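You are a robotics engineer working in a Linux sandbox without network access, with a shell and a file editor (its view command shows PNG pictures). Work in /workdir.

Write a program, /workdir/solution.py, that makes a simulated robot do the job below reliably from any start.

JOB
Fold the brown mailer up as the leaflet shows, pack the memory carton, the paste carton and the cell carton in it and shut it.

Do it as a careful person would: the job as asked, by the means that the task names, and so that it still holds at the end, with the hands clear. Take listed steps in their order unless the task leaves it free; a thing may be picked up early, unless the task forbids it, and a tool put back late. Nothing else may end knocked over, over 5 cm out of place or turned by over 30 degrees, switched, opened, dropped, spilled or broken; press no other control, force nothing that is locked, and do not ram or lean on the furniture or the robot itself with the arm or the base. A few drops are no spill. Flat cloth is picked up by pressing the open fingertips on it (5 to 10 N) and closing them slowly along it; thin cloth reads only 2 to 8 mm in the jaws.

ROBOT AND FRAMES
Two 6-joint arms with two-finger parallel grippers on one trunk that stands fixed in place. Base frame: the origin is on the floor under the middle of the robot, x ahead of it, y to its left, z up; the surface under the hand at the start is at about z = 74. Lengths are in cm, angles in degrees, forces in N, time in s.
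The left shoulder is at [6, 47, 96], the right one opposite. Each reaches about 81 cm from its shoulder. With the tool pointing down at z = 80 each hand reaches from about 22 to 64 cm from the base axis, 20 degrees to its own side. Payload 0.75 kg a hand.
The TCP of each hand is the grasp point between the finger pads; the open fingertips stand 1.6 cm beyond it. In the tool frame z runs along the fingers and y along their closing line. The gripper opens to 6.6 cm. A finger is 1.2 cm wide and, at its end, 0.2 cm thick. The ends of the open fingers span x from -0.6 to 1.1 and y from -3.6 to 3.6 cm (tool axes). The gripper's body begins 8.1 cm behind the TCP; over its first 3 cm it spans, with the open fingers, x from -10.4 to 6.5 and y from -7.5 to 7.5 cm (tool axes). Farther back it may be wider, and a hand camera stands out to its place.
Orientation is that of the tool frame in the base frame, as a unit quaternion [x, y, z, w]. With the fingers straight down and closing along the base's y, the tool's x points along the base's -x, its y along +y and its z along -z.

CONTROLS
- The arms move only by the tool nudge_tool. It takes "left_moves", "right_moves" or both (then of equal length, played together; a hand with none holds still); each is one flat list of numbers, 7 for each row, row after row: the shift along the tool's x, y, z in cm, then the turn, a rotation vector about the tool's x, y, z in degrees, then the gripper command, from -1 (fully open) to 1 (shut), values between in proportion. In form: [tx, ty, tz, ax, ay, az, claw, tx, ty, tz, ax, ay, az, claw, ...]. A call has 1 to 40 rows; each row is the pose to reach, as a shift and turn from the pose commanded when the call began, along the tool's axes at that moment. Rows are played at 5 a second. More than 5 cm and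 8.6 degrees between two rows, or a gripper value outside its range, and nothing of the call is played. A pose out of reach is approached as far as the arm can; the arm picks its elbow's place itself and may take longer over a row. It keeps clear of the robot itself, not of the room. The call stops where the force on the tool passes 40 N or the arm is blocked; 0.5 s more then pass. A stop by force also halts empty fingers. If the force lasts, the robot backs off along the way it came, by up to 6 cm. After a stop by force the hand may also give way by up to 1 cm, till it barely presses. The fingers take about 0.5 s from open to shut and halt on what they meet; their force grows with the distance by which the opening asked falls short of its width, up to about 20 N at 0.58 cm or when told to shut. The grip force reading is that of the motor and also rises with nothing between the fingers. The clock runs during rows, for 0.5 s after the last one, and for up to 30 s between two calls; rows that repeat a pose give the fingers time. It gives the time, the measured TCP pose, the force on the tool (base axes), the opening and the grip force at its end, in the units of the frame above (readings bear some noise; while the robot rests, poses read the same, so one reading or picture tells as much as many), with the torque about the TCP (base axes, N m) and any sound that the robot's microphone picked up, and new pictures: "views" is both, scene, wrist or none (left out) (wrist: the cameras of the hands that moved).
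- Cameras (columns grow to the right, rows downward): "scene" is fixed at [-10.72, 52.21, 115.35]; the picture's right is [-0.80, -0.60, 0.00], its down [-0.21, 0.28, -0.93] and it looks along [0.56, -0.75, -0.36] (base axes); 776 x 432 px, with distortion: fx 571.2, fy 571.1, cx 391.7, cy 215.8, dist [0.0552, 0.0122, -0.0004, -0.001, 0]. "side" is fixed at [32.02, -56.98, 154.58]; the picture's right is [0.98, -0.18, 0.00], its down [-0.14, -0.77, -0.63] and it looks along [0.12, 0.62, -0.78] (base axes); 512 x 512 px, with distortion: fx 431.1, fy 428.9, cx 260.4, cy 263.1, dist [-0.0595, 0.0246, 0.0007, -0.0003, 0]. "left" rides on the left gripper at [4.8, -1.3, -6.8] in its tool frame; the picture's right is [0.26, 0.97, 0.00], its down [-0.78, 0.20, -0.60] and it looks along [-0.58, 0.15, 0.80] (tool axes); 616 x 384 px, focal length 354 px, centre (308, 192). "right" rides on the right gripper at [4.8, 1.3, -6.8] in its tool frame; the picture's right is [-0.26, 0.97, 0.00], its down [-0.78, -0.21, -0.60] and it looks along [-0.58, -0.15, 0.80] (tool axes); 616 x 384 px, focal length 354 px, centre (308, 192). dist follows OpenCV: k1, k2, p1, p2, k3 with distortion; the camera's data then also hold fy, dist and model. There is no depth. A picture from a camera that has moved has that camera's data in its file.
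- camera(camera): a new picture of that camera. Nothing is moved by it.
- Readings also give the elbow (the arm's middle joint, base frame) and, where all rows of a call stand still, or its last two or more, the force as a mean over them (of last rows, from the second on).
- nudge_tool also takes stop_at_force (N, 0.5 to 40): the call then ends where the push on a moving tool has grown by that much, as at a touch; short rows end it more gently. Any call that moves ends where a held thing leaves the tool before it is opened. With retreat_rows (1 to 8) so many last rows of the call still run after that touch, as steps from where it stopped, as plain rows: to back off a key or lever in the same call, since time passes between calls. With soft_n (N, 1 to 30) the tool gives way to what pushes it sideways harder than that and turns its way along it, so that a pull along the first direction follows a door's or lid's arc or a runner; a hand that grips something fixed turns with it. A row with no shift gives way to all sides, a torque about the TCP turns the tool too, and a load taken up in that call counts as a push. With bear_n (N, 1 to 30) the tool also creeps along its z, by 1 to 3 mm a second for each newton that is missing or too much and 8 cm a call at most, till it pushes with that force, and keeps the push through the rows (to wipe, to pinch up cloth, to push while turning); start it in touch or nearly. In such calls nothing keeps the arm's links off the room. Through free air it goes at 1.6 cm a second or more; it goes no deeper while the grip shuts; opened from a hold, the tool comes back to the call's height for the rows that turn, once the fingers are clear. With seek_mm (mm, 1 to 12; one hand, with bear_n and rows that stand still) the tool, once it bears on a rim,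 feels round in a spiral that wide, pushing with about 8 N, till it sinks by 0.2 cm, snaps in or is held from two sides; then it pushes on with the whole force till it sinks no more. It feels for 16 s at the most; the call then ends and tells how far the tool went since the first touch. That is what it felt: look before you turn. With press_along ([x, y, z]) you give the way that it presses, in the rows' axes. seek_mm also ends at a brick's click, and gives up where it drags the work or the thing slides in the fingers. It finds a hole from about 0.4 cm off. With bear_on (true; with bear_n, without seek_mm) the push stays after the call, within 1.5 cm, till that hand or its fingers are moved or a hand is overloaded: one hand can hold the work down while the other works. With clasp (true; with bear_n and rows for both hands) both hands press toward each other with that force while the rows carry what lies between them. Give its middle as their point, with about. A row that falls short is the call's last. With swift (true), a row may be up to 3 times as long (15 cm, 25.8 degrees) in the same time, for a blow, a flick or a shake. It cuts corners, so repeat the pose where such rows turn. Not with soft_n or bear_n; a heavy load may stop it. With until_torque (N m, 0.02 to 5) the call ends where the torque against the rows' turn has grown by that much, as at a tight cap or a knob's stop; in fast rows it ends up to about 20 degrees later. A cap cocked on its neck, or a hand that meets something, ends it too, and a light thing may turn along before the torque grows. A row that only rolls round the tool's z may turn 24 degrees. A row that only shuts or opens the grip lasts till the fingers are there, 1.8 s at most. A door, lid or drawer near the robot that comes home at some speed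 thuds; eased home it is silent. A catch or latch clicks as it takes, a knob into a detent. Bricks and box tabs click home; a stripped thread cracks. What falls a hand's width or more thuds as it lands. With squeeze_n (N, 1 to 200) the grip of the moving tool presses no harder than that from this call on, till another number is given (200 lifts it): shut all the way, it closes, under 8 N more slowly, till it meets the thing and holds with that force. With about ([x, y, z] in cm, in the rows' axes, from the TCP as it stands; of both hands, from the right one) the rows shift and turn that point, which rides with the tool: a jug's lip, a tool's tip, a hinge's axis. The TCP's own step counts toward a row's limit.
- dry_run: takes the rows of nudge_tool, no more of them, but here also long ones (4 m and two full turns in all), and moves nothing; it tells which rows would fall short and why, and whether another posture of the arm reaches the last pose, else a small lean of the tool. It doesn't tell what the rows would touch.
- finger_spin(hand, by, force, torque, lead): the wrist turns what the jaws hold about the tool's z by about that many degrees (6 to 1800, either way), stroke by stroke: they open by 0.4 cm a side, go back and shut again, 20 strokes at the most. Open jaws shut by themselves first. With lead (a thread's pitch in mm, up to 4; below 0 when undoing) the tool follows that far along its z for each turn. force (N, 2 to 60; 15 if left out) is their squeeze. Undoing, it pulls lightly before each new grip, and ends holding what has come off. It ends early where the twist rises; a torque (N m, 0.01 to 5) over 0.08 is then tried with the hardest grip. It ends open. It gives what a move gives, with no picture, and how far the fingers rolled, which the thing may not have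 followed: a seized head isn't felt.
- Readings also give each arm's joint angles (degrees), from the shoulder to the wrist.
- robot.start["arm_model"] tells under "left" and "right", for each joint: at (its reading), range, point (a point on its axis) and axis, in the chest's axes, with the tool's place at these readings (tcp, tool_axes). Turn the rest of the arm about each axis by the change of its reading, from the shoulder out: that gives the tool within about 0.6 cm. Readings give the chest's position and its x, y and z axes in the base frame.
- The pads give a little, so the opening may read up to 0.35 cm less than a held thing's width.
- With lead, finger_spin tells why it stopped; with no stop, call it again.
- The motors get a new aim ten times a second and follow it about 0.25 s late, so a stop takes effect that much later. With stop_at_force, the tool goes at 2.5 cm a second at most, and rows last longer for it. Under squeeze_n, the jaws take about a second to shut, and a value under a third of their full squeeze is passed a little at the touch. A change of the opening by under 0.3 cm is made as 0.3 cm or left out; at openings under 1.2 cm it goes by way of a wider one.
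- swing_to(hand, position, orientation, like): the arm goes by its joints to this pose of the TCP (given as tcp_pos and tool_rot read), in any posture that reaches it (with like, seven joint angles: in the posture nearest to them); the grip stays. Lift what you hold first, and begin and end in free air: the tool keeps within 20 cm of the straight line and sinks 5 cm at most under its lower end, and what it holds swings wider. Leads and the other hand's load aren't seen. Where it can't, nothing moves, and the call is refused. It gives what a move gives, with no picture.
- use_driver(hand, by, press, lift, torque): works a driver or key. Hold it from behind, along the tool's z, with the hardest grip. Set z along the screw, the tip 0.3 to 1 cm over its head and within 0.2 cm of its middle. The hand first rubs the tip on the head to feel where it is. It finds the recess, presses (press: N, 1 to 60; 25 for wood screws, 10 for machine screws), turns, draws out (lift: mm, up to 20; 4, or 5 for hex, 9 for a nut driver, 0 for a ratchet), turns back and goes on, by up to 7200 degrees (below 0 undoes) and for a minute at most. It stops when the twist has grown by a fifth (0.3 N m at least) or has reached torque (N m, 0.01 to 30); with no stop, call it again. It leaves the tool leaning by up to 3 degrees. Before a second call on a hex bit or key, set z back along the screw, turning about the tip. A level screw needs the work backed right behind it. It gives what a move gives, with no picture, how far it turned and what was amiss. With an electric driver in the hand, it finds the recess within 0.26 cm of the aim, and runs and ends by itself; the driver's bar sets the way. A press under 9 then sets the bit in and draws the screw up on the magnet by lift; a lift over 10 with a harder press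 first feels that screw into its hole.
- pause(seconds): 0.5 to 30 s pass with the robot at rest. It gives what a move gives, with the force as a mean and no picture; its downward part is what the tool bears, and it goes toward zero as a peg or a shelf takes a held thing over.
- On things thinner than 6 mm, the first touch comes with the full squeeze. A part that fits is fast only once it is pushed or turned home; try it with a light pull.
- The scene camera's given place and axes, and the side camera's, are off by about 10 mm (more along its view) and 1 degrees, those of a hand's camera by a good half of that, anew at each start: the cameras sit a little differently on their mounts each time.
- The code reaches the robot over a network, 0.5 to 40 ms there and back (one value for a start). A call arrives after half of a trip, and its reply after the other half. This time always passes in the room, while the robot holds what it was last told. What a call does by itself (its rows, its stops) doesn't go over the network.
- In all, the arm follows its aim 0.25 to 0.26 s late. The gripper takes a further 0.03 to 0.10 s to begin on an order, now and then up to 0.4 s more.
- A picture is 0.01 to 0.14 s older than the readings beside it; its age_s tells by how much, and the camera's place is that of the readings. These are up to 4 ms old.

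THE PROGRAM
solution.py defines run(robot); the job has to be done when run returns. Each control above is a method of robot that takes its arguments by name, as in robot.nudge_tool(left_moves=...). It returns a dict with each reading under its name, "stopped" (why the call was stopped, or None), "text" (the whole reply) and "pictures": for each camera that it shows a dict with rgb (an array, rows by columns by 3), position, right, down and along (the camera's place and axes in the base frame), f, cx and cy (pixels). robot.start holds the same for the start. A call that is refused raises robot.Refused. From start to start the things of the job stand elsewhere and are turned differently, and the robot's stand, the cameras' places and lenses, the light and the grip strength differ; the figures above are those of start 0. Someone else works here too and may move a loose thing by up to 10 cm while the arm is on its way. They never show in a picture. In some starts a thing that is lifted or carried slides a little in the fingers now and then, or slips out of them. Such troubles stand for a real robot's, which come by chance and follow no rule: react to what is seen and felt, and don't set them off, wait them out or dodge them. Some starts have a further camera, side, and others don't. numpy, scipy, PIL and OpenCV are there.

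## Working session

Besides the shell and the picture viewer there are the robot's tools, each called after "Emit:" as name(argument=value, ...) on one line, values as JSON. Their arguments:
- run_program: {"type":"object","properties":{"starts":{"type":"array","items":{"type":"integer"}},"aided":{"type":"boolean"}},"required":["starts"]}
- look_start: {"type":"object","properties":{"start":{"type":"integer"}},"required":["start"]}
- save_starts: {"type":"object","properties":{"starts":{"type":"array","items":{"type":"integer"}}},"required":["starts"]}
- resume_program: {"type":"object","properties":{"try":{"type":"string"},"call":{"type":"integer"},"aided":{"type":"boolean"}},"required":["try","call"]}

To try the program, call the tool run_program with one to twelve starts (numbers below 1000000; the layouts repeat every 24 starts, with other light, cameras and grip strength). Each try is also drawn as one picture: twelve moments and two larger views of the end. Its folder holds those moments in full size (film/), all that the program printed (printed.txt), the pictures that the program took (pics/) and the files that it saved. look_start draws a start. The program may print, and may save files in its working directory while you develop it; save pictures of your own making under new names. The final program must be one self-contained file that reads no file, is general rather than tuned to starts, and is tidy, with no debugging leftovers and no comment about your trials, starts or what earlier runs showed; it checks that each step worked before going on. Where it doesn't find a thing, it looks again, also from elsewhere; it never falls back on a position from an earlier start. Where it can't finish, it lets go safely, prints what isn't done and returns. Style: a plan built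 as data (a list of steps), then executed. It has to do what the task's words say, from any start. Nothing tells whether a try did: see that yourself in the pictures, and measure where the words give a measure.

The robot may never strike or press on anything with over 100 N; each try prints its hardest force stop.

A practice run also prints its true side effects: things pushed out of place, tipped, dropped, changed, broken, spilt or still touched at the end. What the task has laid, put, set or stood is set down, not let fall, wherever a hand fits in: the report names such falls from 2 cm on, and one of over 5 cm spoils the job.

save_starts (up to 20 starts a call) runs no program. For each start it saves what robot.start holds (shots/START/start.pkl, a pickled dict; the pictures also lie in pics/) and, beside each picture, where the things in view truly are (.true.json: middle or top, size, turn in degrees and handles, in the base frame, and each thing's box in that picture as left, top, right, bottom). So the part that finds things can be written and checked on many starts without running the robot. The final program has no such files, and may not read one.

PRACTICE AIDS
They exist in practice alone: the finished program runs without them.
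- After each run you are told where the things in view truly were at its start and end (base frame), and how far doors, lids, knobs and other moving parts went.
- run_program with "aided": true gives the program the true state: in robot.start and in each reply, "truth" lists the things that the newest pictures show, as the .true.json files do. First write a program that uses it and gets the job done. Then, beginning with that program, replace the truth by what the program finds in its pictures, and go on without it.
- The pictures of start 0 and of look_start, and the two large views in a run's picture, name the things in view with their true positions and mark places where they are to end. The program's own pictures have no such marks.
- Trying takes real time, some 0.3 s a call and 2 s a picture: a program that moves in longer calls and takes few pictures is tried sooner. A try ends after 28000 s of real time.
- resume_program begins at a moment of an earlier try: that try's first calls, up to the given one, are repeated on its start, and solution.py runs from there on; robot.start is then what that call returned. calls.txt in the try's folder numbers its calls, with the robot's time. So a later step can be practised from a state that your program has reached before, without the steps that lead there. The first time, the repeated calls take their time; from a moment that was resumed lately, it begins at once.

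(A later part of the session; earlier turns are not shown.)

```bash
cd /workdir; ls; wc -l src/*.py
```

```text
dev
pics
runs
shots
solution.py
src
start0
   189 src/bench.py
   446 src/core.py
   416 src/fold.py
   189 src/layout.py
   165 src/model.py
   244 src/pack.py
   181 src/plan.py
   277 src/sight.py
  2107 total
```

```bash
cd /workdir; cat src/core.py
```

```text
"""Folds the brown mailer, packs the three cartons in it and shuts it."""
import re
from contextlib import contextmanager, suppress
from copy import copy
from dataclasses import dataclass, field, replace
from functools import partial
from itertools import product
from typing import Callable

import cv2
import numpy as np
from scipy.ndimage import map_coordinates
from scipy.spatial.distance import cdist
from scipy.spatial.transform import Rotation

# ---------------------------------------------------------------- geometry

TABLE = 74.0
SIDES = {"left": 1, "right": -1}
OTHER = {"left": "right", "right": "left"}


class Failed(Exception):
    """A step did not come out as it should."""


class Unreachable(Failed):
    """No way was found to make a move."""


class Stopped(Failed):
    """The robot ended a move early."""


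def vec(*values):
    return np.array(values, float)


def unit(v):
    return np.asarray(v, float) / np.linalg.norm(v)


def sin(degrees):
    return np.sin(np.radians(degrees))


def cos(degrees):
    return np.cos(np.radians(degrees))


def wrap(degrees):
    return (degrees + 180) % 360 - 180


def rot_x(a):
    c, s = cos(a), sin(a)
    return np.array([[1, 0, 0], [0, c, -s], [0, s, c]])


def rot_y(a):
    c, s = cos(a), sin(a)
    return np.array([[c, 0, s], [0, 1, 0], [-s, 0, c]])


def rot_z(a):
    c, s = cos(a), sin(a)
    return np.array([[c, -s, 0], [s, c, 0], [0, 0, 1]])


def rot(vector):
    return Rotation.from_rotvec(vector, degrees=True).as_matrix()


def turn_between(a, b):
    """Rotation vector in degrees, in the axes of a, that leads from a to b."""
    return Rotation.from_matrix(a.T @ b).as_rotvec(degrees=True)


def heading(azimuth):
    return vec(cos(azimuth), sin(azimuth), 0)


def facing(along, closing):
    """Tool axes with the fingers `along`, closing as nearly along `closing` as may be."""
    y = unit(closing - along * (closing @ along))
    return np.column_stack([np.cross(y, along), y, along])


def aim(azimuth, tilt, camera):
    """Tool axes: down with the hand camera toward the azimuth `camera`, then
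    tilted so that the fingertips lead toward `azimuth`."""
    x = heading(camera)
    down = np.column_stack([x, np.cross([0, 0, -1], x), [0, 0, -1]])
    return rot(heading(azimuth - 90) * tilt) @ down


# ---------------------------------------------------------------- the arms

UPPER_ARM = vec(5.955, 0, 30)
FOREARM = 30.0
WRIST_TO_TCP = 19.97
OPEN = 6.6
JOINT_LOW = vec(-170, -100, 16, -172, 6, -172)
JOINT_HIGH = vec(170, 68, 174, 172, 123, 172)
JOINT_ROOM = vec(20, 6, 14, 50, 14, 25)
JOINT_STIFFNESS = vec(43, 265, 227, 10, 37, 10.4)
LAG_FORWARD = vec(0.12, 0.45, 0.35, 0.0, 0.25, 0.3)
LAG_BACKWARD = vec(0.05, -0.8, -0.5, -0.4, -0.25, -0.2)

# Balls (x, y, z, radius) about the TCP that have to stay off the robot's base,
# the base's front edge (x, z), and the gripper's corners that may meet the table.
HAND_BALLS = np.array([[x, y * s, z, r] for s in (1, -1) for x, y, z, r in (
    (0, 0, 2.2, 2.4), (0, 3.6, -4.6, 3.9), (0, 5.2, -8.6, 3.6), (5.4, 1.4, -8, 1.5),
    (-10, 1, -11.1, 2.3), (-0.6, 0, -18.4, 4.8), (0, 0, -14, 4.2), (0.2, 3.5, -0.2, 2.1))])
BASE_EDGE = vec(16.7, 82.3)
HAND_CORNERS = np.array([[x, y * s, z] for s in (1, -1) for x, y, z in (
    (2, 7.5, -8.1), (-2, 7.5, -8.1), (6.3, 2.5, -7.5), (-11, 3, -11))])


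def shoulder(side):
    return vec(6, 47 * SIDES[side], 96)


def forward(side, q, jacobian=False):
    """TCP position and tool axes for six joint angles."""
    g, root = -SIDES[side], shoulder(side)
    waist = rot_z(g * q[0])
    upper = waist @ rot_y(q[1])
    lower = upper @ rot_y(q[2])
    rolled = lower @ rot_z(g * q[3])
    hand = rolled @ rot_y(q[4])
    elbow = root + upper @ UPPER_ARM
    wrist = elbow + lower[:, 2] * FOREARM
    tcp = wrist + hand[:, 2] * WRIST_TO_TCP
    if not jacobian:
        return tcp, hand @ rot_z(g * q[5])
    axes = np.array([g * waist[:, 2], waist[:, 1], upper[:, 1],
                     g * lower[:, 2], rolled[:, 1], g * hand[:, 2]])
    return axes, np.array([root, root, elbow, wrist, wrist, wrist])


def inverse(side, tcp, axes):
    """Joint angles, elbow up, for a tool pose; beyond the arm's length, with the elbow straight."""
    g, length = -SIDES[side], np.linalg.norm(UPPER_ARM)
    wrist = tcp - axes[:, 2] * WRIST_TO_TCP - shoulder(side)
    bend = (wrist @ wrist - length ** 2 - FOREARM ** 2) / (2 * FOREARM * length)
    bend = np.degrees(np.arccos(np.clip(bend, -1, 1)))
    crank = np.degrees(np.arctan2(UPPER_ARM[0], UPPER_ARM[2]))
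    waist = np.degrees(np.arctan2(wrist[1], wrist[0]))
    lift = np.degrees(np.arctan2(np.hypot(*wrist[:2]), wrist[2])
                      - np.arctan2(FOREARM * sin(bend), length + FOREARM * cos(bend))) - crank
    w = (rot_z(waist) @ rot_y(lift + bend + crank)).T @ axes
    hand = np.degrees([g * np.arctan2(w[1, 2], w[0, 2]), np.arccos(np.clip(w[2, 2], -1, 1)),
                       g * np.arctan2(w[2, 1], -w[2, 0])])
    return np.r_[g * waist, lift, bend + crank, hand]


@dataclass
class Hand:
    """Where a hand is to be. `tip` is the point between the fingertips, or,
    with `finger` = +-1, the inner edge of the fingertip on that side of the
    tool's y. `push` is the force to put on what the tip touches."""
    tip: np.ndarray
    axes: np.ndarray
    width: float = 0.0
    finger: int = 0
    push: np.ndarray = field(default_factory=lambda: np.zeros(3))
    shut: bool = False

    @property
    def lever(self):
        return self.axes @ vec(0.31, self.finger * self.width / 2, 1.6)

    @property
    def tcp(self):
        return self.tip - self.lever

    @property
    def claw(self):
        return 1.0 if self.shut else float(np.clip(1 - 2 * self.width / OPEN, -1, 1))

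    def by_finger(self, finger):
        other = replace(self, finger=finger)
        return replace(other, tip=self.tcp + other.lever)

    def moved(self, shift, **changes):
        return replace(self, tip=self.tip + shift, **changes)

    def raised(self, height, **changes):
        return self.moved(vec(0, 0, height), push=np.zeros(3), **changes)

    def backed(self, distance, **changes):
        return self.moved(-self.axes[:, 2] * distance, push=np.zeros(3), **changes)

    def pushing(self, force):
        """The same pose, bearing down with this force."""
        return replace(self, push=vec(0, 0, -force))

    def opened(self, width):
        return replace(self.by_finger(0), width=width, shut=False, push=np.zeros(3))

    def toward(self, end, part):
        """The pose that lies this part of the way to `end`."""
        start = self.by_finger(end.finger)
        return replace(end, tip=start.tip + (end.tip - start.tip) * part,
                       axes=start.axes @ rot(turn_between(start.axes, end.axes) * part),
                       width=start.width + (end.width - start.width) * part,
                       push=start.push + (end.push - start.push) * part)


def camera_pose(picture):
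    axes = np.column_stack([picture["right"], picture["down"], picture["along"]])
    return vec(*picture["position"]), Rotation.from_matrix(axes).as_matrix()


class Arm:
    """One arm: how its readings differ from the truth, and what it was last told."""

    def __init__(self, side, reading):
        self.side = side
        self.offset = np.zeros(6)
        self.shift = np.zeros(3)
        self.drift = np.zeros(6)
        self.take(reading)
        self.restart()
        (tcp, tool), (eye, axes) = self.read, camera_pose(reading["pictures"][side])
        self.lens = tool.T @ (eye - tcp), tool.T @ axes

    def take(self, reading):
        self.read = (vec(*reading[self.side + "_tcp_pos"]),
                     Rotation.from_quat(reading[self.side + "_tool_rot"]).as_matrix())
        self.width = reading[self.side + "_grip_width"]
        self.force = vec(*reading[self.side + "_wrist_force"])

    def restart(self, shut=False):
        """After a stop the robot's command is about the pose that it measures."""
        self.command, self.anchored = self.read, False
        self.goal = replace(self.now(), shut=shut)

    def true_pose(self, read):
        tcp, axes = forward(self.side, inverse(self.side, *read) + self.offset)
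        return tcp + self.shift, axes

    def now(self, finger=0):
        tcp, axes = self.true_pose(self.read)
        hand = Hand(tcp, axes, self.width, finger)
        return hand.moved(hand.lever)

    def joints(self, hand):
        """True joint angles for a pose, or None where the arm can't take it."""
        q = inverse(self.side, hand.tcp - self.shift, hand.axes)
        if (q - self.offset < JOINT_LOW).any() or (q - self.offset > JOINT_HIGH).any():
            return None
        return q

    def ease(self, hands):
        """How well the arm can follow these poses: below 0 not at all, 1 with room to spare."""
        worst, last = 1.0, None
        for hand in hands:
            tcp = hand.tcp
            q = inverse(self.side, tcp - self.shift, hand.axes) - self.offset
            if q[2] < JOINT_LOW[2]:
                return -9.0
            gap = (tcp + HAND_BALLS[:, :3] @ hand.axes.T)[:, ::2] - BASE_EDGE
            base = np.linalg.norm(np.maximum(gap, 0), axis=1) + np.minimum(gap.max(1), 0)
            table = tcp[2] + (HAND_CORNERS @ hand.axes[2]).min() - TABLE
            worst = min(worst, *(np.minimum(q - JOINT_LOW, JOINT_HIGH - q) / JOINT_ROOM),
                        ((base - HAND_BALLS[:, 3]).min() - 0.5) / 2, (table - 0.5) / 1.5)
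            if last is not None and np.abs(q - last).max() > 150:
                return -9.0
            last = q
        return worst

    def flight(self, start, goal, count=None):
        """Poses from start to goal by way of the joints, never below the tip's straight line."""
        start, last = start.by_finger(goal.finger), self.joints(goal)
        first = inverse(self.side, start.tcp - self.shift, start.axes)
        if last is None:
            raise Failed(f"the {self.side} arm can't reach {goal.tip.round(1)}")
        count = count or 1 + int(max(np.abs(last - first).max() / 7, np.linalg.norm(goal.tip - start.tip) / 4))
        poses = []
        for part in np.arange(1, count + 1) / count:
            tcp, axes = forward(self.side, first + (last - first) * part)
            hand = replace(goal, tip=tcp + self.shift, axes=axes)
            hand = hand.moved(hand.lever)
            poses.append(hand.raised(max(start.toward(goal, part).tip[2] - hand.tip[2], 0)))
        return poses

    def give(self, q, hand):
        """How far the soft joints must be led on to exert the hand's push."""
        axes, points = forward(self.side, q, jacobian=True)
        torque = (np.cross(hand.tip - points, hand.push) * axes).sum(1) / 100
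        return np.degrees(torque / JOINT_STIFFNESS)

    def commands(self, hands):
        """Poses to ask for so that the arm truly passes through these."""
        last = inverse(self.side, self.goal.tcp - self.shift, self.goal.axes)
        last = last + self.give(last, self.goal)
        poses, drift = [], self.drift
        for hand in hands:
            q = self.joints(hand)
            if q is None:
                raise Failed(f"the {self.side} arm can't reach {hand.tip.round(1)}")
            q = q + self.give(q, hand)
            drift = np.clip(drift + wrap(q - last) / 0.1, -1, 1)
            lag = (LAG_FORWARD + LAG_BACKWARD + drift * (LAG_FORWARD - LAG_BACKWARD)) / 2
            poses.append(forward(self.side, q - self.offset + lag))
            last = q
        self.drift = drift
        return poses


class Body:
    """Both arms, moved by true fingertip poses in the base frame."""

    def __init__(self, robot):
        self.robot = robot
        self.reply = robot.start
        self.arms = {side: Arm(side, robot.start) for side in SIDES}
        self.clicks = 0
        self.carrying = False

    def __getitem__(self, side):
        return self.arms[side]

    def note(self, reply):
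        self.reply = reply
        for arm in self.arms.values():
            arm.take(reply)
        self.clicks += "click" in reply["text"]

    def wait(self, seconds):
        self.note(self.robot.pause(seconds=seconds))

    def choose(self, side, poses, *choices, room=lambda hands: 1):
        """The first values among the choices with which `poses` comes easily to the arm.
        `room` rates the poses' distance from other things as Arm.ease does the joints'."""
        best = (-np.inf, None)
        for ranks in product(*(range(len(values)) for values in choices)):
            values, handicap = [options[rank] for options, rank in zip(choices, ranks)], 0.04 * sum(ranks)
            if 1 - handicap > best[0]:
                ease = self[side].ease(hands := poses(*values))
                if ease > 0 and (ease := min(ease, room(hands))) > 0 and ease - handicap > best[0]:
                    best = (ease - handicap, values)
        if best[1] is None:
            raise Unreachable(f"the {side} arm can't reach {hands[-1].tip.round(1)}")
        return best[1]

    def move(self, step=3.0, turn=7.0, dwell=0, squeeze=None, swift=False, **ways):
        """Leads each hand named through its list of poses, in step with the other."""
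        ways = {side: way if isinstance(way, list) else [way] for side, way in ways.items()}
        rows = {side: [self[side].goal] for side in ways}
        for k in range(max(map(len, ways.values()))):
            legs = {side: (rows[side][-1], way[min(k, len(way) - 1)]) for side, way in ways.items()}
            count = max(max(np.linalg.norm(b.tip - a.by_finger(b.finger).tip) / step,
                            np.linalg.norm(turn_between(a.axes, b.axes)) / turn,
                            np.linalg.norm(b.push - a.push) / 5, 1) for a, b in legs.values())
            count = int(np.ceil(count - 1e-6))
            for side, (a, b) in legs.items():
                rows[side] += [a.toward(b, (i + 1) / count) for i in range(count)]
        self.play({side: way[1:] + way[-1:] * dwell for side, way in rows.items()}, squeeze, swift)

    def play(self, rows, squeeze=None, swift=False):
        """Sends rows of hand poses. Where card merely slides in the fingers the
        robot stops and drops both hands' aims; they are then taken up again."""
        poses = {side: self[side].commands(way) for side, way in rows.items()}
        todo = [{side: (*poses[side][k], way[k]) for side, way in rows.items()}
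                for k in range(len(next(iter(rows.values()))))]
        options = {name: value for name, value in (("squeeze_n", squeeze), ("swift", swift)) if value}
        slides = 0
        while todo:
            todo = self.split(todo, 3 if swift else 1)
            aims = {side: (*arm.command, arm.goal) for side, arm in self.arms.items()}
            try:
                self.send(todo[:40], options)
                todo = todo[40:]
            except Stopped as stop:
                row, slides = re.search(r"row (\d+).*left the tool", str(stop)), slides + 1
                if row is None or slides > 3 or self.carrying:
                    raise
                todo = [{**aims, **step} for step in todo[max(int(row[1]) - 1, 0):]]

    def split(self, todo, stride):
        """The same way in rows that are short enough for the robot."""
        last, plan = {side: arm.command for side, arm in self.arms.items()}, []
        for step in todo:
            legs = {side: (tcp - last[side][0], turn_between(last[side][1], axes))
                    for side, (tcp, axes, _) in step.items()}
            count = 1 + int(max(max(np.linalg.norm(shift) / 4.9, np.linalg.norm(turn) / 8.5)
                                for shift, turn in legs.values()) / stride)
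            plan += [{side: (last[side][0] + shift * part, last[side][1] @ rot(turn * part), step[side][2])
                      for side, (shift, turn) in legs.items()} for part in np.arange(1, count + 1) / count]
            last = step
        return plan

    def send(self, plan, options):
        call = dict(options)
        for side in plan[0]:
            origin, frame = self[side].command
            call[side + "_moves"] = [
                float(value) for tcp, axes, hand in (row[side] for row in plan)
                for value in (*frame.T @ (tcp - origin), *turn_between(frame, axes), hand.claw)]
        try:
            self.note(self.robot.nudge_tool(**call))
        except self.robot.Refused as refusal:
            raise Failed(str(refusal)) from refusal
        for side, (tcp, axes, hand) in plan[-1].items():
            self[side].command, self[side].goal = (tcp, axes), hand
        stopped, shortfalls = self.reply["stopped"], re.findall(r"short by (\d+\.?\d*) cm", self.reply["text"])
        if stopped or max(map(float, shortfalls), default=0) > 1.5:
            for side in SIDES if stopped else plan[0]:
                self[side].restart(self[side].goal.shut or any(row[side][2].shut for row in plan if side in row))
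                if not stopped:
                    self.anchor(side)
            raise Stopped(str(stopped or "a pose was out of reach"))
        for side in plan[0]:
            self[side].anchored &= not shortfalls

    def anchor(self, side):
        """Rows count from the robot's own command; this makes it exactly the one that is reckoned with here."""
        arm, (tcp, axes) = self[side], self[side].command
        with suppress(self.robot.Refused):
            self.note(self.robot.swing_to(hand=side, position=tcp.tolist(), like=self.reply[side + "_joint angles"],
                                          orientation=Rotation.from_matrix(axes).as_quat().tolist()))
            arm.anchored = not self.reply["stopped"]

    def swing(self, dwell=0, **goals):
        """Takes each hand named through free air to its goal."""
        for side in goals:
            if not self[side].anchored:
                self.anchor(side)
        count = max(len(self[side].flight(self[side].goal, goal)) for side, goal in goals.items())
        rows = {side: self[side].flight(self[side].goal, goal, count) for side, goal in goals.items()}
        self.play({side: way + way[-1:] * dwell for side, way in rows.items()})


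class Frame:
    """Axes in which poses are written. Mirrored axes turn the left hand's poses into the right hand's."""

    def __init__(self, origin, axes):
        self.origin, self.axes = origin, axes
        self.sign = int(np.sign(np.linalg.det(axes)))

    def __call__(self, tip, axes, width=0.0, finger=0, push=(0, 0, 0), shut=False):
        return Hand(self.origin + self.axes @ tip, self.axes @ axes * (1, self.sign, 1),
                    width, finger * self.sign, self.axes @ push, shut)
```

```bash
cd /workdir; cat src/plan.py; cat src/bench.py
```

```text
# ---------------------------------------------------------------- the plan

@dataclass
class Step:
    """`act` is tried till `done` holds; the steps that it needs are seen to before each try."""
    what: str
    act: Callable
    done: Callable
    needs: tuple = ()
    tries: int = 3
    vital: bool = True


def take_stock(bench):
    """Finds the blank and the cartons, learns the robot's errors from them and chooses where to work."""
    views = bench.survey()
    bench.find_mounts(views)
    search(bench.mailer, views, np.arange(24, 68, 2), np.arange(-48, 20, 2), np.arange(0, 360, 10))
    if not bench.calibrate(views, (6, 5, 4, 3, 2, 1.5, 1, 0.7, 0.5, 0.4)):
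        raise Failed("the blank isn't in sight")
    for name in CARTONS:
        if not bench.find_carton(name, views):
            raise Failed(f"the {name} carton isn't in sight")
    bench.table, bench.tables = bare_tables(views, bench.mailer, bench.cartons.values())
    bench.flat_place = flat_place(bench)


def measure_up(bench):
    """Learns the robot's errors anew at the place where it will fold."""
    if not bench.calibrate(bench.survey(), (2, 1.5, 1, 0.7, 0.5, 0.4)):
        raise Failed("the blank isn't in sight")


def make_first(moves):
    move = next(filter(None, moves), None)
    if move is None:
        raise Failed("there is no way to move a carton")
    move()


def in_box(bench, name):
    corners = (bench.cartons[name].gather("corners") - bench.mailer.origin) @ bench.mailer.axes
    return (np.abs(corners) < (WALL_X + 0.5, SIDE_Y, WALL_HEIGHT)).all()


def make_plan(bench):
    folders = {side: Folder(bench, side) for side in SIDES}
    packers = [Packer(bench, side) for side in ("right", "left")]
    left, right, packer = folders["left"], folders["right"], packers[0]

    def folded(*marks):
        """Whether any of the creases, given with an angle each, has passed it."""
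        return lambda: any(bench.folds[name] > angle for name, angle in marks)

    hands_off = Step("let go of the mailer", partial(release, bench), lambda: not bench.holder)

    def in_the_way():
        area = ~grown(~work_area(bench), 0.5)
        return [name for name, carton in bench.cartons.items() if (footprint(carton) & area).any()]

    def clear_one():
        area = ~grown(work_area(bench), 0.5)
        far = [name for name, carton in bench.cartons.items()
               if not any(any(hand.grips(carton, hand.room(name))) for hand in packers)]
        make_first(find_move(bench, packers, name, area) for name in far + in_the_way())

    def placed(goal, slack):
        """The step that keeps the mailer at the place that `goal` gives."""
        def act():
            if bench.folds["front wall"] < 60:
                steer(bench, goal())
            else:
                folders["left" if bench.mailer.place[1] > WORK[1] + 3 else "right"].drag_box(goal())

        return Step("bring the mailer to its place", act, lambda: near(bench.mailer.place, goal(), slack), (hands_off,), 9)

    at_flat_place, at_box_place = placed(lambda: bench.flat_place, 1.8), placed(lambda: WORK, 1.2)

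    def held(folder, way, place=at_box_place):
        return Step("hold the mailer", partial(folder.hold, way), lambda: bench.holder == (folder, way), (place,))

    def steadied(side):
        return held(folders[OTHER[side]], Folder.pinch_wall)

    ears_bent = {end: Step(f"bend up the {end} ear", partial(right.scoop_ear, end),
                           folded((f"right {end} ear", 10), (f"{end} wall", 17)), (hands_off, at_flat_place), 6)
                 for end in ENDS}
    walls_lifted = {end: Step(f"lift the {end} wall", partial(right.lift_wall, end), folded((f"{end} wall", 17)),
                              (ears_bent[end], held(left, Folder.press_floor, at_flat_place)))
                    for end in ENDS}

    def ear_in(side, end):
        return Step(f"fold the {side} {end} ear in", partial(folders[side].fold_ear, end),
                    folded((f"{side} {end} ear", 76), (f"{side} outer wall", 15)), (steadied(side),))

    def side_wall(side):
        folder, outer = folders[side], f"{side} outer wall"
        lifted = Step(f"lift the {side} side", folder.lift_side, folded((outer, 18)), (steadied(side),))
        upright = Step("set the back wall upright", partial(folder.sweep_back, 92, 3),
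                       folded(("back wall", 82)), (steadied(side),), tries=1, vital=False)
        rolled = Step(f"roll the {side} side wall over", folder.roll_side,
                      lambda: bench.folds[outer] > 80 and bench.folds[f"{side} wall top"] > 50,
                      (lifted, upright, steadied(side)))
        return Step(f"lock the {side} side wall", folder.seat_side, lambda: side in bench.locked, (rolled,))

    def unpacked():
        return [name for name in CARTONS if name not in bench.laid or not in_box(bench, name)]

    def packing_move(name):
        """The move that packs a carton or brings it nearer to the packing hand, if there is one.
        One that has slipped into the box is laid anew if the fingers fit round it."""
        grips = partial(packer.grips, room=packer.room(name), leans=PACKING_LEANS)
        for way in grips(bench.cartons[name]):
            return partial(packer.pack, name, way)
        if in_box(bench, name):
            return partial(bench.laid.add, name)
        return find_move(bench, packers, name, within_reach("right", 68), lambda moved: any(grips(moved, margin=0.5)))

    side_held = held(left, Folder.press_side, at_flat_place)
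    tuck_bent = Step("bend the tuck", right.fold_tuck, folded(("tuck", 40)), (held(left, Folder.press_rim),))
    rim_held = held(left, Folder.press_rim, placed(lambda: WORK, 3.5))
    return [
        Step("find the things", partial(take_stock, bench), lambda: bench.table is not None),
        Step("move the cartons out of the way", clear_one, lambda: not in_the_way(), tries=14),
        placed(lambda: bench.flat_place, 1),
        Step("measure up", partial(measure_up, bench), lambda: len(bench.blanks) > 1),
        *ears_bent.values(),
        *walls_lifted.values(),
        Step("raise the back wall", right.sweep_back, folded(("back wall", 70)), (side_held,)),
        at_box_place,
        Step("raise the front wall", right.sweep_front, folded(("front wall", 74)), (held(left, Folder.press_side),)),
        ear_in("left", "back"), ear_in("left", "front"), ear_in("right", "front"), ear_in("right", "back"),
        side_wall("right"), side_wall("left"),
        Step("pack the cartons", lambda: make_first(map(packing_move, unpacked())), lambda: not unpacked(),
             (hands_off, at_box_place), 20),
        *(Step(f"bend the {side} wing in", folders[side].fold_wing, folded((f"{side} wing", 88)), (steadied(side),))
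          for side in ("right", "left")),
        tuck_bent,
        Step("shut the lid", right.shut_lid, folded(("lid", 72)), (tuck_bent, rim_held)),
        Step("press the lid home", right.press_lid, folded(("lid", 87))),
    ]


def recover(bench):
    """Lets go of everything, last with the hand that holds the mailer, and looks at what there is."""
    holding, bench.holder = bench.holder and bench.holder[0].side, None
    for side in sorted(SIDES, key=lambda side: side == holding):
        with suppress(Failed):
            Worker(bench, side).let_go()
    if bench.table is not None:
        with suppress(Failed):
            bench.seek_mailer()


def achieve(bench, step):
    """Does a step and what it needs. False if it can't be done."""
    for _ in range(step.tries):
        if step.done():
            return True
        if not all(achieve(bench, need) for need in step.needs):
            return False
        try:
            if not step.done():
                step.act()
        except Failed as trouble:
            print(f"Trouble with '{step.what}': {trouble}.")
            recover(bench)
    return step.done() or not step.vital


def run(robot):
    bench = Bench(robot)
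    plan = make_plan(bench)
    for index, step in enumerate(plan):
        if not achieve(bench, step):
            recover(bench)
            print("Not done:", "; ".join(later.what for later in plan[index:]))
            return
    print("The mailer is folded, packed and shut.")


# ---------------------------------------------------------------- the bench

# Where the mailer's floor lies best for both arms.
WORK = vec(41, -10, 0)

# Poses of a left hand about that place: its tip and its aim.
SURVEY = (((-2, 23, 24), (0, 5, 180)), ((-5, 25, 24), (180, 20, 180)), ((-2, 17, 15), (-90, 28, 180)),
          ((-4, 15, 14), (-100, 36, 150)), ((-2, 21, 19), (-90, 10, 90)), ((4, 21, 22), (-80, 25, 25)))
STAND_BY = ((-4, 21, 18), (-95, 27, 140))


def frame_at(place, side):
    """Axes on the table, mirrored so that y points to that hand's side."""
    return Frame(vec(*place[:2], TABLE), rot_z(place[2]) * (1, SIDES[side], 1))


def stand_by_pose(side):
    """Where a hand is out of the way and sees its side of the mailer."""
    tip, angles = STAND_BY
    return frame_at(WORK, side)(tip, aim(*angles), OPEN)


def near(place, goal, slack=1.0):
    return np.hypot(*place[:2] - goal[:2]) < 1.3 * slack and abs(wrap(place[2] - goal[2])) < 4 * slack


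class Bench:
    """What is known of the things on the table, and the means to look at them."""

    def __init__(self, robot):
        self.body = Body(robot)
        self.mounts = {name: np.zeros(6) for name in robot.start["pictures"]}
        self.mailer = Mailer(WORK)
        self.cartons = {name: Carton(name, WORK) for name in CARTONS}
        self.table = self.tables = self.flat_place = self.holder = None
        self.gauges, self.blanks = [], []
        self.locked, self.laid, self.barred, self.outcomes = set(), set(), set(), [{}]

    @property
    def folds(self):
        return self.mailer.folds

    def view(self, name):
        reply = self.body.robot.camera(camera=name)
        return View(name, reply["pictures"][name], self.body, self.mounts[name])

    def stand_by(self, *sides):
        self.body.swing(dwell=3, **{side: stand_by_pose(side) for side in sides})

    def step_aside(self, side):
        """Leaves the whole table to the other hand."""
        self.body.swing(**{side: frame_at((0, 0, 0), side)((36, 40, 24), aim(-90, 15, 140), OPEN)})

    def survey(self):
        """Pictures of the table from the fixed cameras and from several places with each hand."""
        views = []
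        for tip, angles in SURVEY:
            self.body.swing(dwell=3, **{side: frame_at(WORK, side)(tip, aim(*angles), OPEN) for side in SIDES})
            views += [self.view(name) for name in (SIDES if views else self.mounts)]
        self.stand_by(*SIDES)
        return views + [self.view(side) for side in SIDES]

    def find_mounts(self, views):
        """Learns from the fingers in the pictures how each hand's camera sits."""
        self.gauges, self.blanks = [], []
        for side in SIDES:
            fingers = [FingerSighting(view) for view in views if view.arm is self.body[side]][1:4]
            unknowns = unknown(self.mounts[side], (0.5, 0.5, 0.8, 0.5, 0.5, 0.5), (3, 4, 5, 0, 1, 2), 0)
            adjust_from(0.6 * CUBE, fingers, unknowns, (1, 1, 0.6, 0.4, 0.25, 0.15, 0.1, 0.1))
            self.gauges += fingers
        for view in views:
            view.cover = view.robot_cover()

    def calibrate(self, views, reaches):
        """Fits the arms' and cameras' errors to pictures of the flat blank. True if all then agree."""
        blanks = self.blanks + [self.mailer.at(*self.mailer.place[:3])]
        sightings = [Sighting(view, blanks[-1], self.cartons.values()) for view in views]
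        unknowns = [entry for blank in blanks for entry in unknown(blank.place, (9, 9, 20))]
        for name, mount in self.mounts.items():
            unknowns += unknown(mount, (0.5,) * 5 + (0.8,) if name in SIDES else (1,) * 5 + (1.5,), expected=0)
        for arm in self.body.arms.values():
            unknowns += unknown(arm.offset, (0.7, 0.7, 0.7, 3, 3, 3), expected=0)
            unknowns += unknown(arm.shift, (0.7, 0.7, 0.2), expected=0)
        adjust(self.gauges + sightings, unknowns, reaches)
        for arm in self.body.arms.values():
            arm.goal = arm.now()
        self.mailer.place[:] = blanks[-1].place
        sound = sum(share([sighting]) < 0.5 for sighting in sightings) < 3
        if sound:
            self.gauges, self.blanks = self.gauges + sightings, blanks
        return sound

    def find_carton(self, name, views, centre=WORK, span=50):
        """Seeks a carton within `span` of a place: lying flat, on its side, or askew on something.
        True if its edges are there."""
        carton, steps, fits = self.cartons[name], np.arange(-span, span, 1.5), []
        xs, ys, flat = centre[0] + steps, centre[1] + steps, CARTONS[name]
        carton.shape(flat)
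        search(carton, views, xs[(xs > 18) & (xs < 80)], ys, np.arange(0, 180, 22.5))
        start, attitudes = carton.place.copy(), [(flat, (), 0), (flat[[0, 2, 1]], (), 0.1)]
        if (np.abs((carton.origin - self.mailer.origin) @ self.mailer.axes)[:2] < (9, 12)).all():
            attitudes.append((flat, (3, 30, 30), 0.05))
        for size, askew, doubt in attitudes:
            carton.shape(size)
            carton.place[:] = start
            seen = self.fit_carton(name, views, (0, 45, 90, 135), (40, 3, 3, *askew))
            fits.append((seen - doubt, carton.place.copy(), size))
        seen, carton.place[:], size = max(fits, key=lambda fit: fit[0])
        carton.shape(size)
        return seen > 0.5

    def fit_carton(self, name, views, turns=(0,), spreads=(40, 3, 3), reaches=(2, 1.5, 1, 0.7, 0.5, 0.3)):
        """Fits a carton to the pictures, and gives the part of its outline that they show."""
        carton = self.cartons[name]
        others = [self.mailer] + [other for other in self.cartons.values() if other is not carton]
        sightings = [Sighting(view, carton, others) for view in views]
        adjust_from(np.c_[list(turns)], sightings, unknown(carton.place, spreads, (2, 0, 1, 3, 4, 5)), reaches)
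        return share(sightings)

    def look_at_carton(self, name, side):
        """Brings a carton's place up to date, and looks about for it where it isn't plainly there."""
        carton, views = self.cartons[name], [self.view(side)]
        before = carton.place.copy()
        if self.fit_carton(name, views) > 0.7:
            return
        views += [self.view(camera) for camera in self.mounts if camera != side]
        if not (self.find_carton(name, views, before, 15) or self.find_carton(name, self.survey())):
            carton.place[:] = before
            raise Failed(f"the {name} carton isn't in sight")

    def look_at_load(self, name, side):
        """Sees how a carton sits in the fingers."""
        if self.fit_carton(name, [self.view(side)], spreads=(3, 1, 1, 0.7, 8, 2)) < 0.5:
            raise Failed(f"the {name} carton doesn't sit well in the fingers")

    def inspect(self, cameras=None):
        """Brings the mailer's place and folds up to date."""
        self.track([self.view(name) for name in cameras or self.mounts])

    def seek_mailer(self):
        try:
            self.inspect()
        except Failed:
            self.track(self.survey())

    def confirm(self, *sides):
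        """A last look before a hand touches the mailer."""
        before = self.mailer.place.copy()
        self.inspect((*sides, "scene"))
        if not near(self.mailer.place, before):
            raise Failed("the mailer has been moved")

    def track(self, views):
        """Fits the mailer to the pictures, from each of the states in which the last stroke may have left it."""
        mailer, before, outcomes = self.mailer, self.mailer.folded({}), self.outcomes
        sightings = [Sighting(view, mailer, self.cartons.values()) for view in views]
        fits = [self.fit_mailer(sightings, before, outcome) for outcome in outcomes]
        if max(fit[1] for fit in fits) < 0.7:
            steps, moved = np.arange(-14, 14.1, 2), before.folded(outcomes[0])
            search(moved, views, before.place[0] + steps, before.place[1] + steps, before.place[2] + 5 * steps)
            fits += [self.fit_mailer(sightings, before.at(*moved.place), outcome) for outcome in outcomes]
        _, seen, best = max(fits, key=lambda fit: fit[0] + 3 * (fit is fits[0]))
        mailer.become(best if seen > 0.5 else before)
        if seen <= 0.5:
            raise Failed("the mailer isn't where it should be")
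        self.outcomes = [{}]

    def fit_mailer(self, sightings, start, outcome):
        """Gives how well the fit agrees with the pictures, which part of its outline they show, and the fit."""
        mailer = self.mailer
        mailer.become(start.folded(outcome))
        loose = [name for name in CREASES if name in outcome or mailer.folds[name] and not self.fixed(name)]
        unknowns = unknown(mailer.place, (3, 3, 10))
        unknowns += unknown(mailer.folds, [8 if name in outcome else 3 for name in loose], loose)
        adjust(sightings, unknowns, (3, 2, 1.5, 1, 0.7, 0.5, 0.4))
        mailer.folds["lid"] = min(mailer.folds["lid"], 92)
        return agreement(sightings), share(sightings), mailer.folded({})

    def lock(self, side):
        self.locked.add(side)
        self.outcomes = [{}]
        self.folds.update({crease: 90.0 for crease in CREASES if self.fixed(crease) or crease == "back wall"})

    def fixed(self, crease):
        """Whether the crease is part of a side wall that has been locked."""
        side, panel = (crease + " ").split(" ", 1)
        return side in self.locked and "wing" not in panel
```

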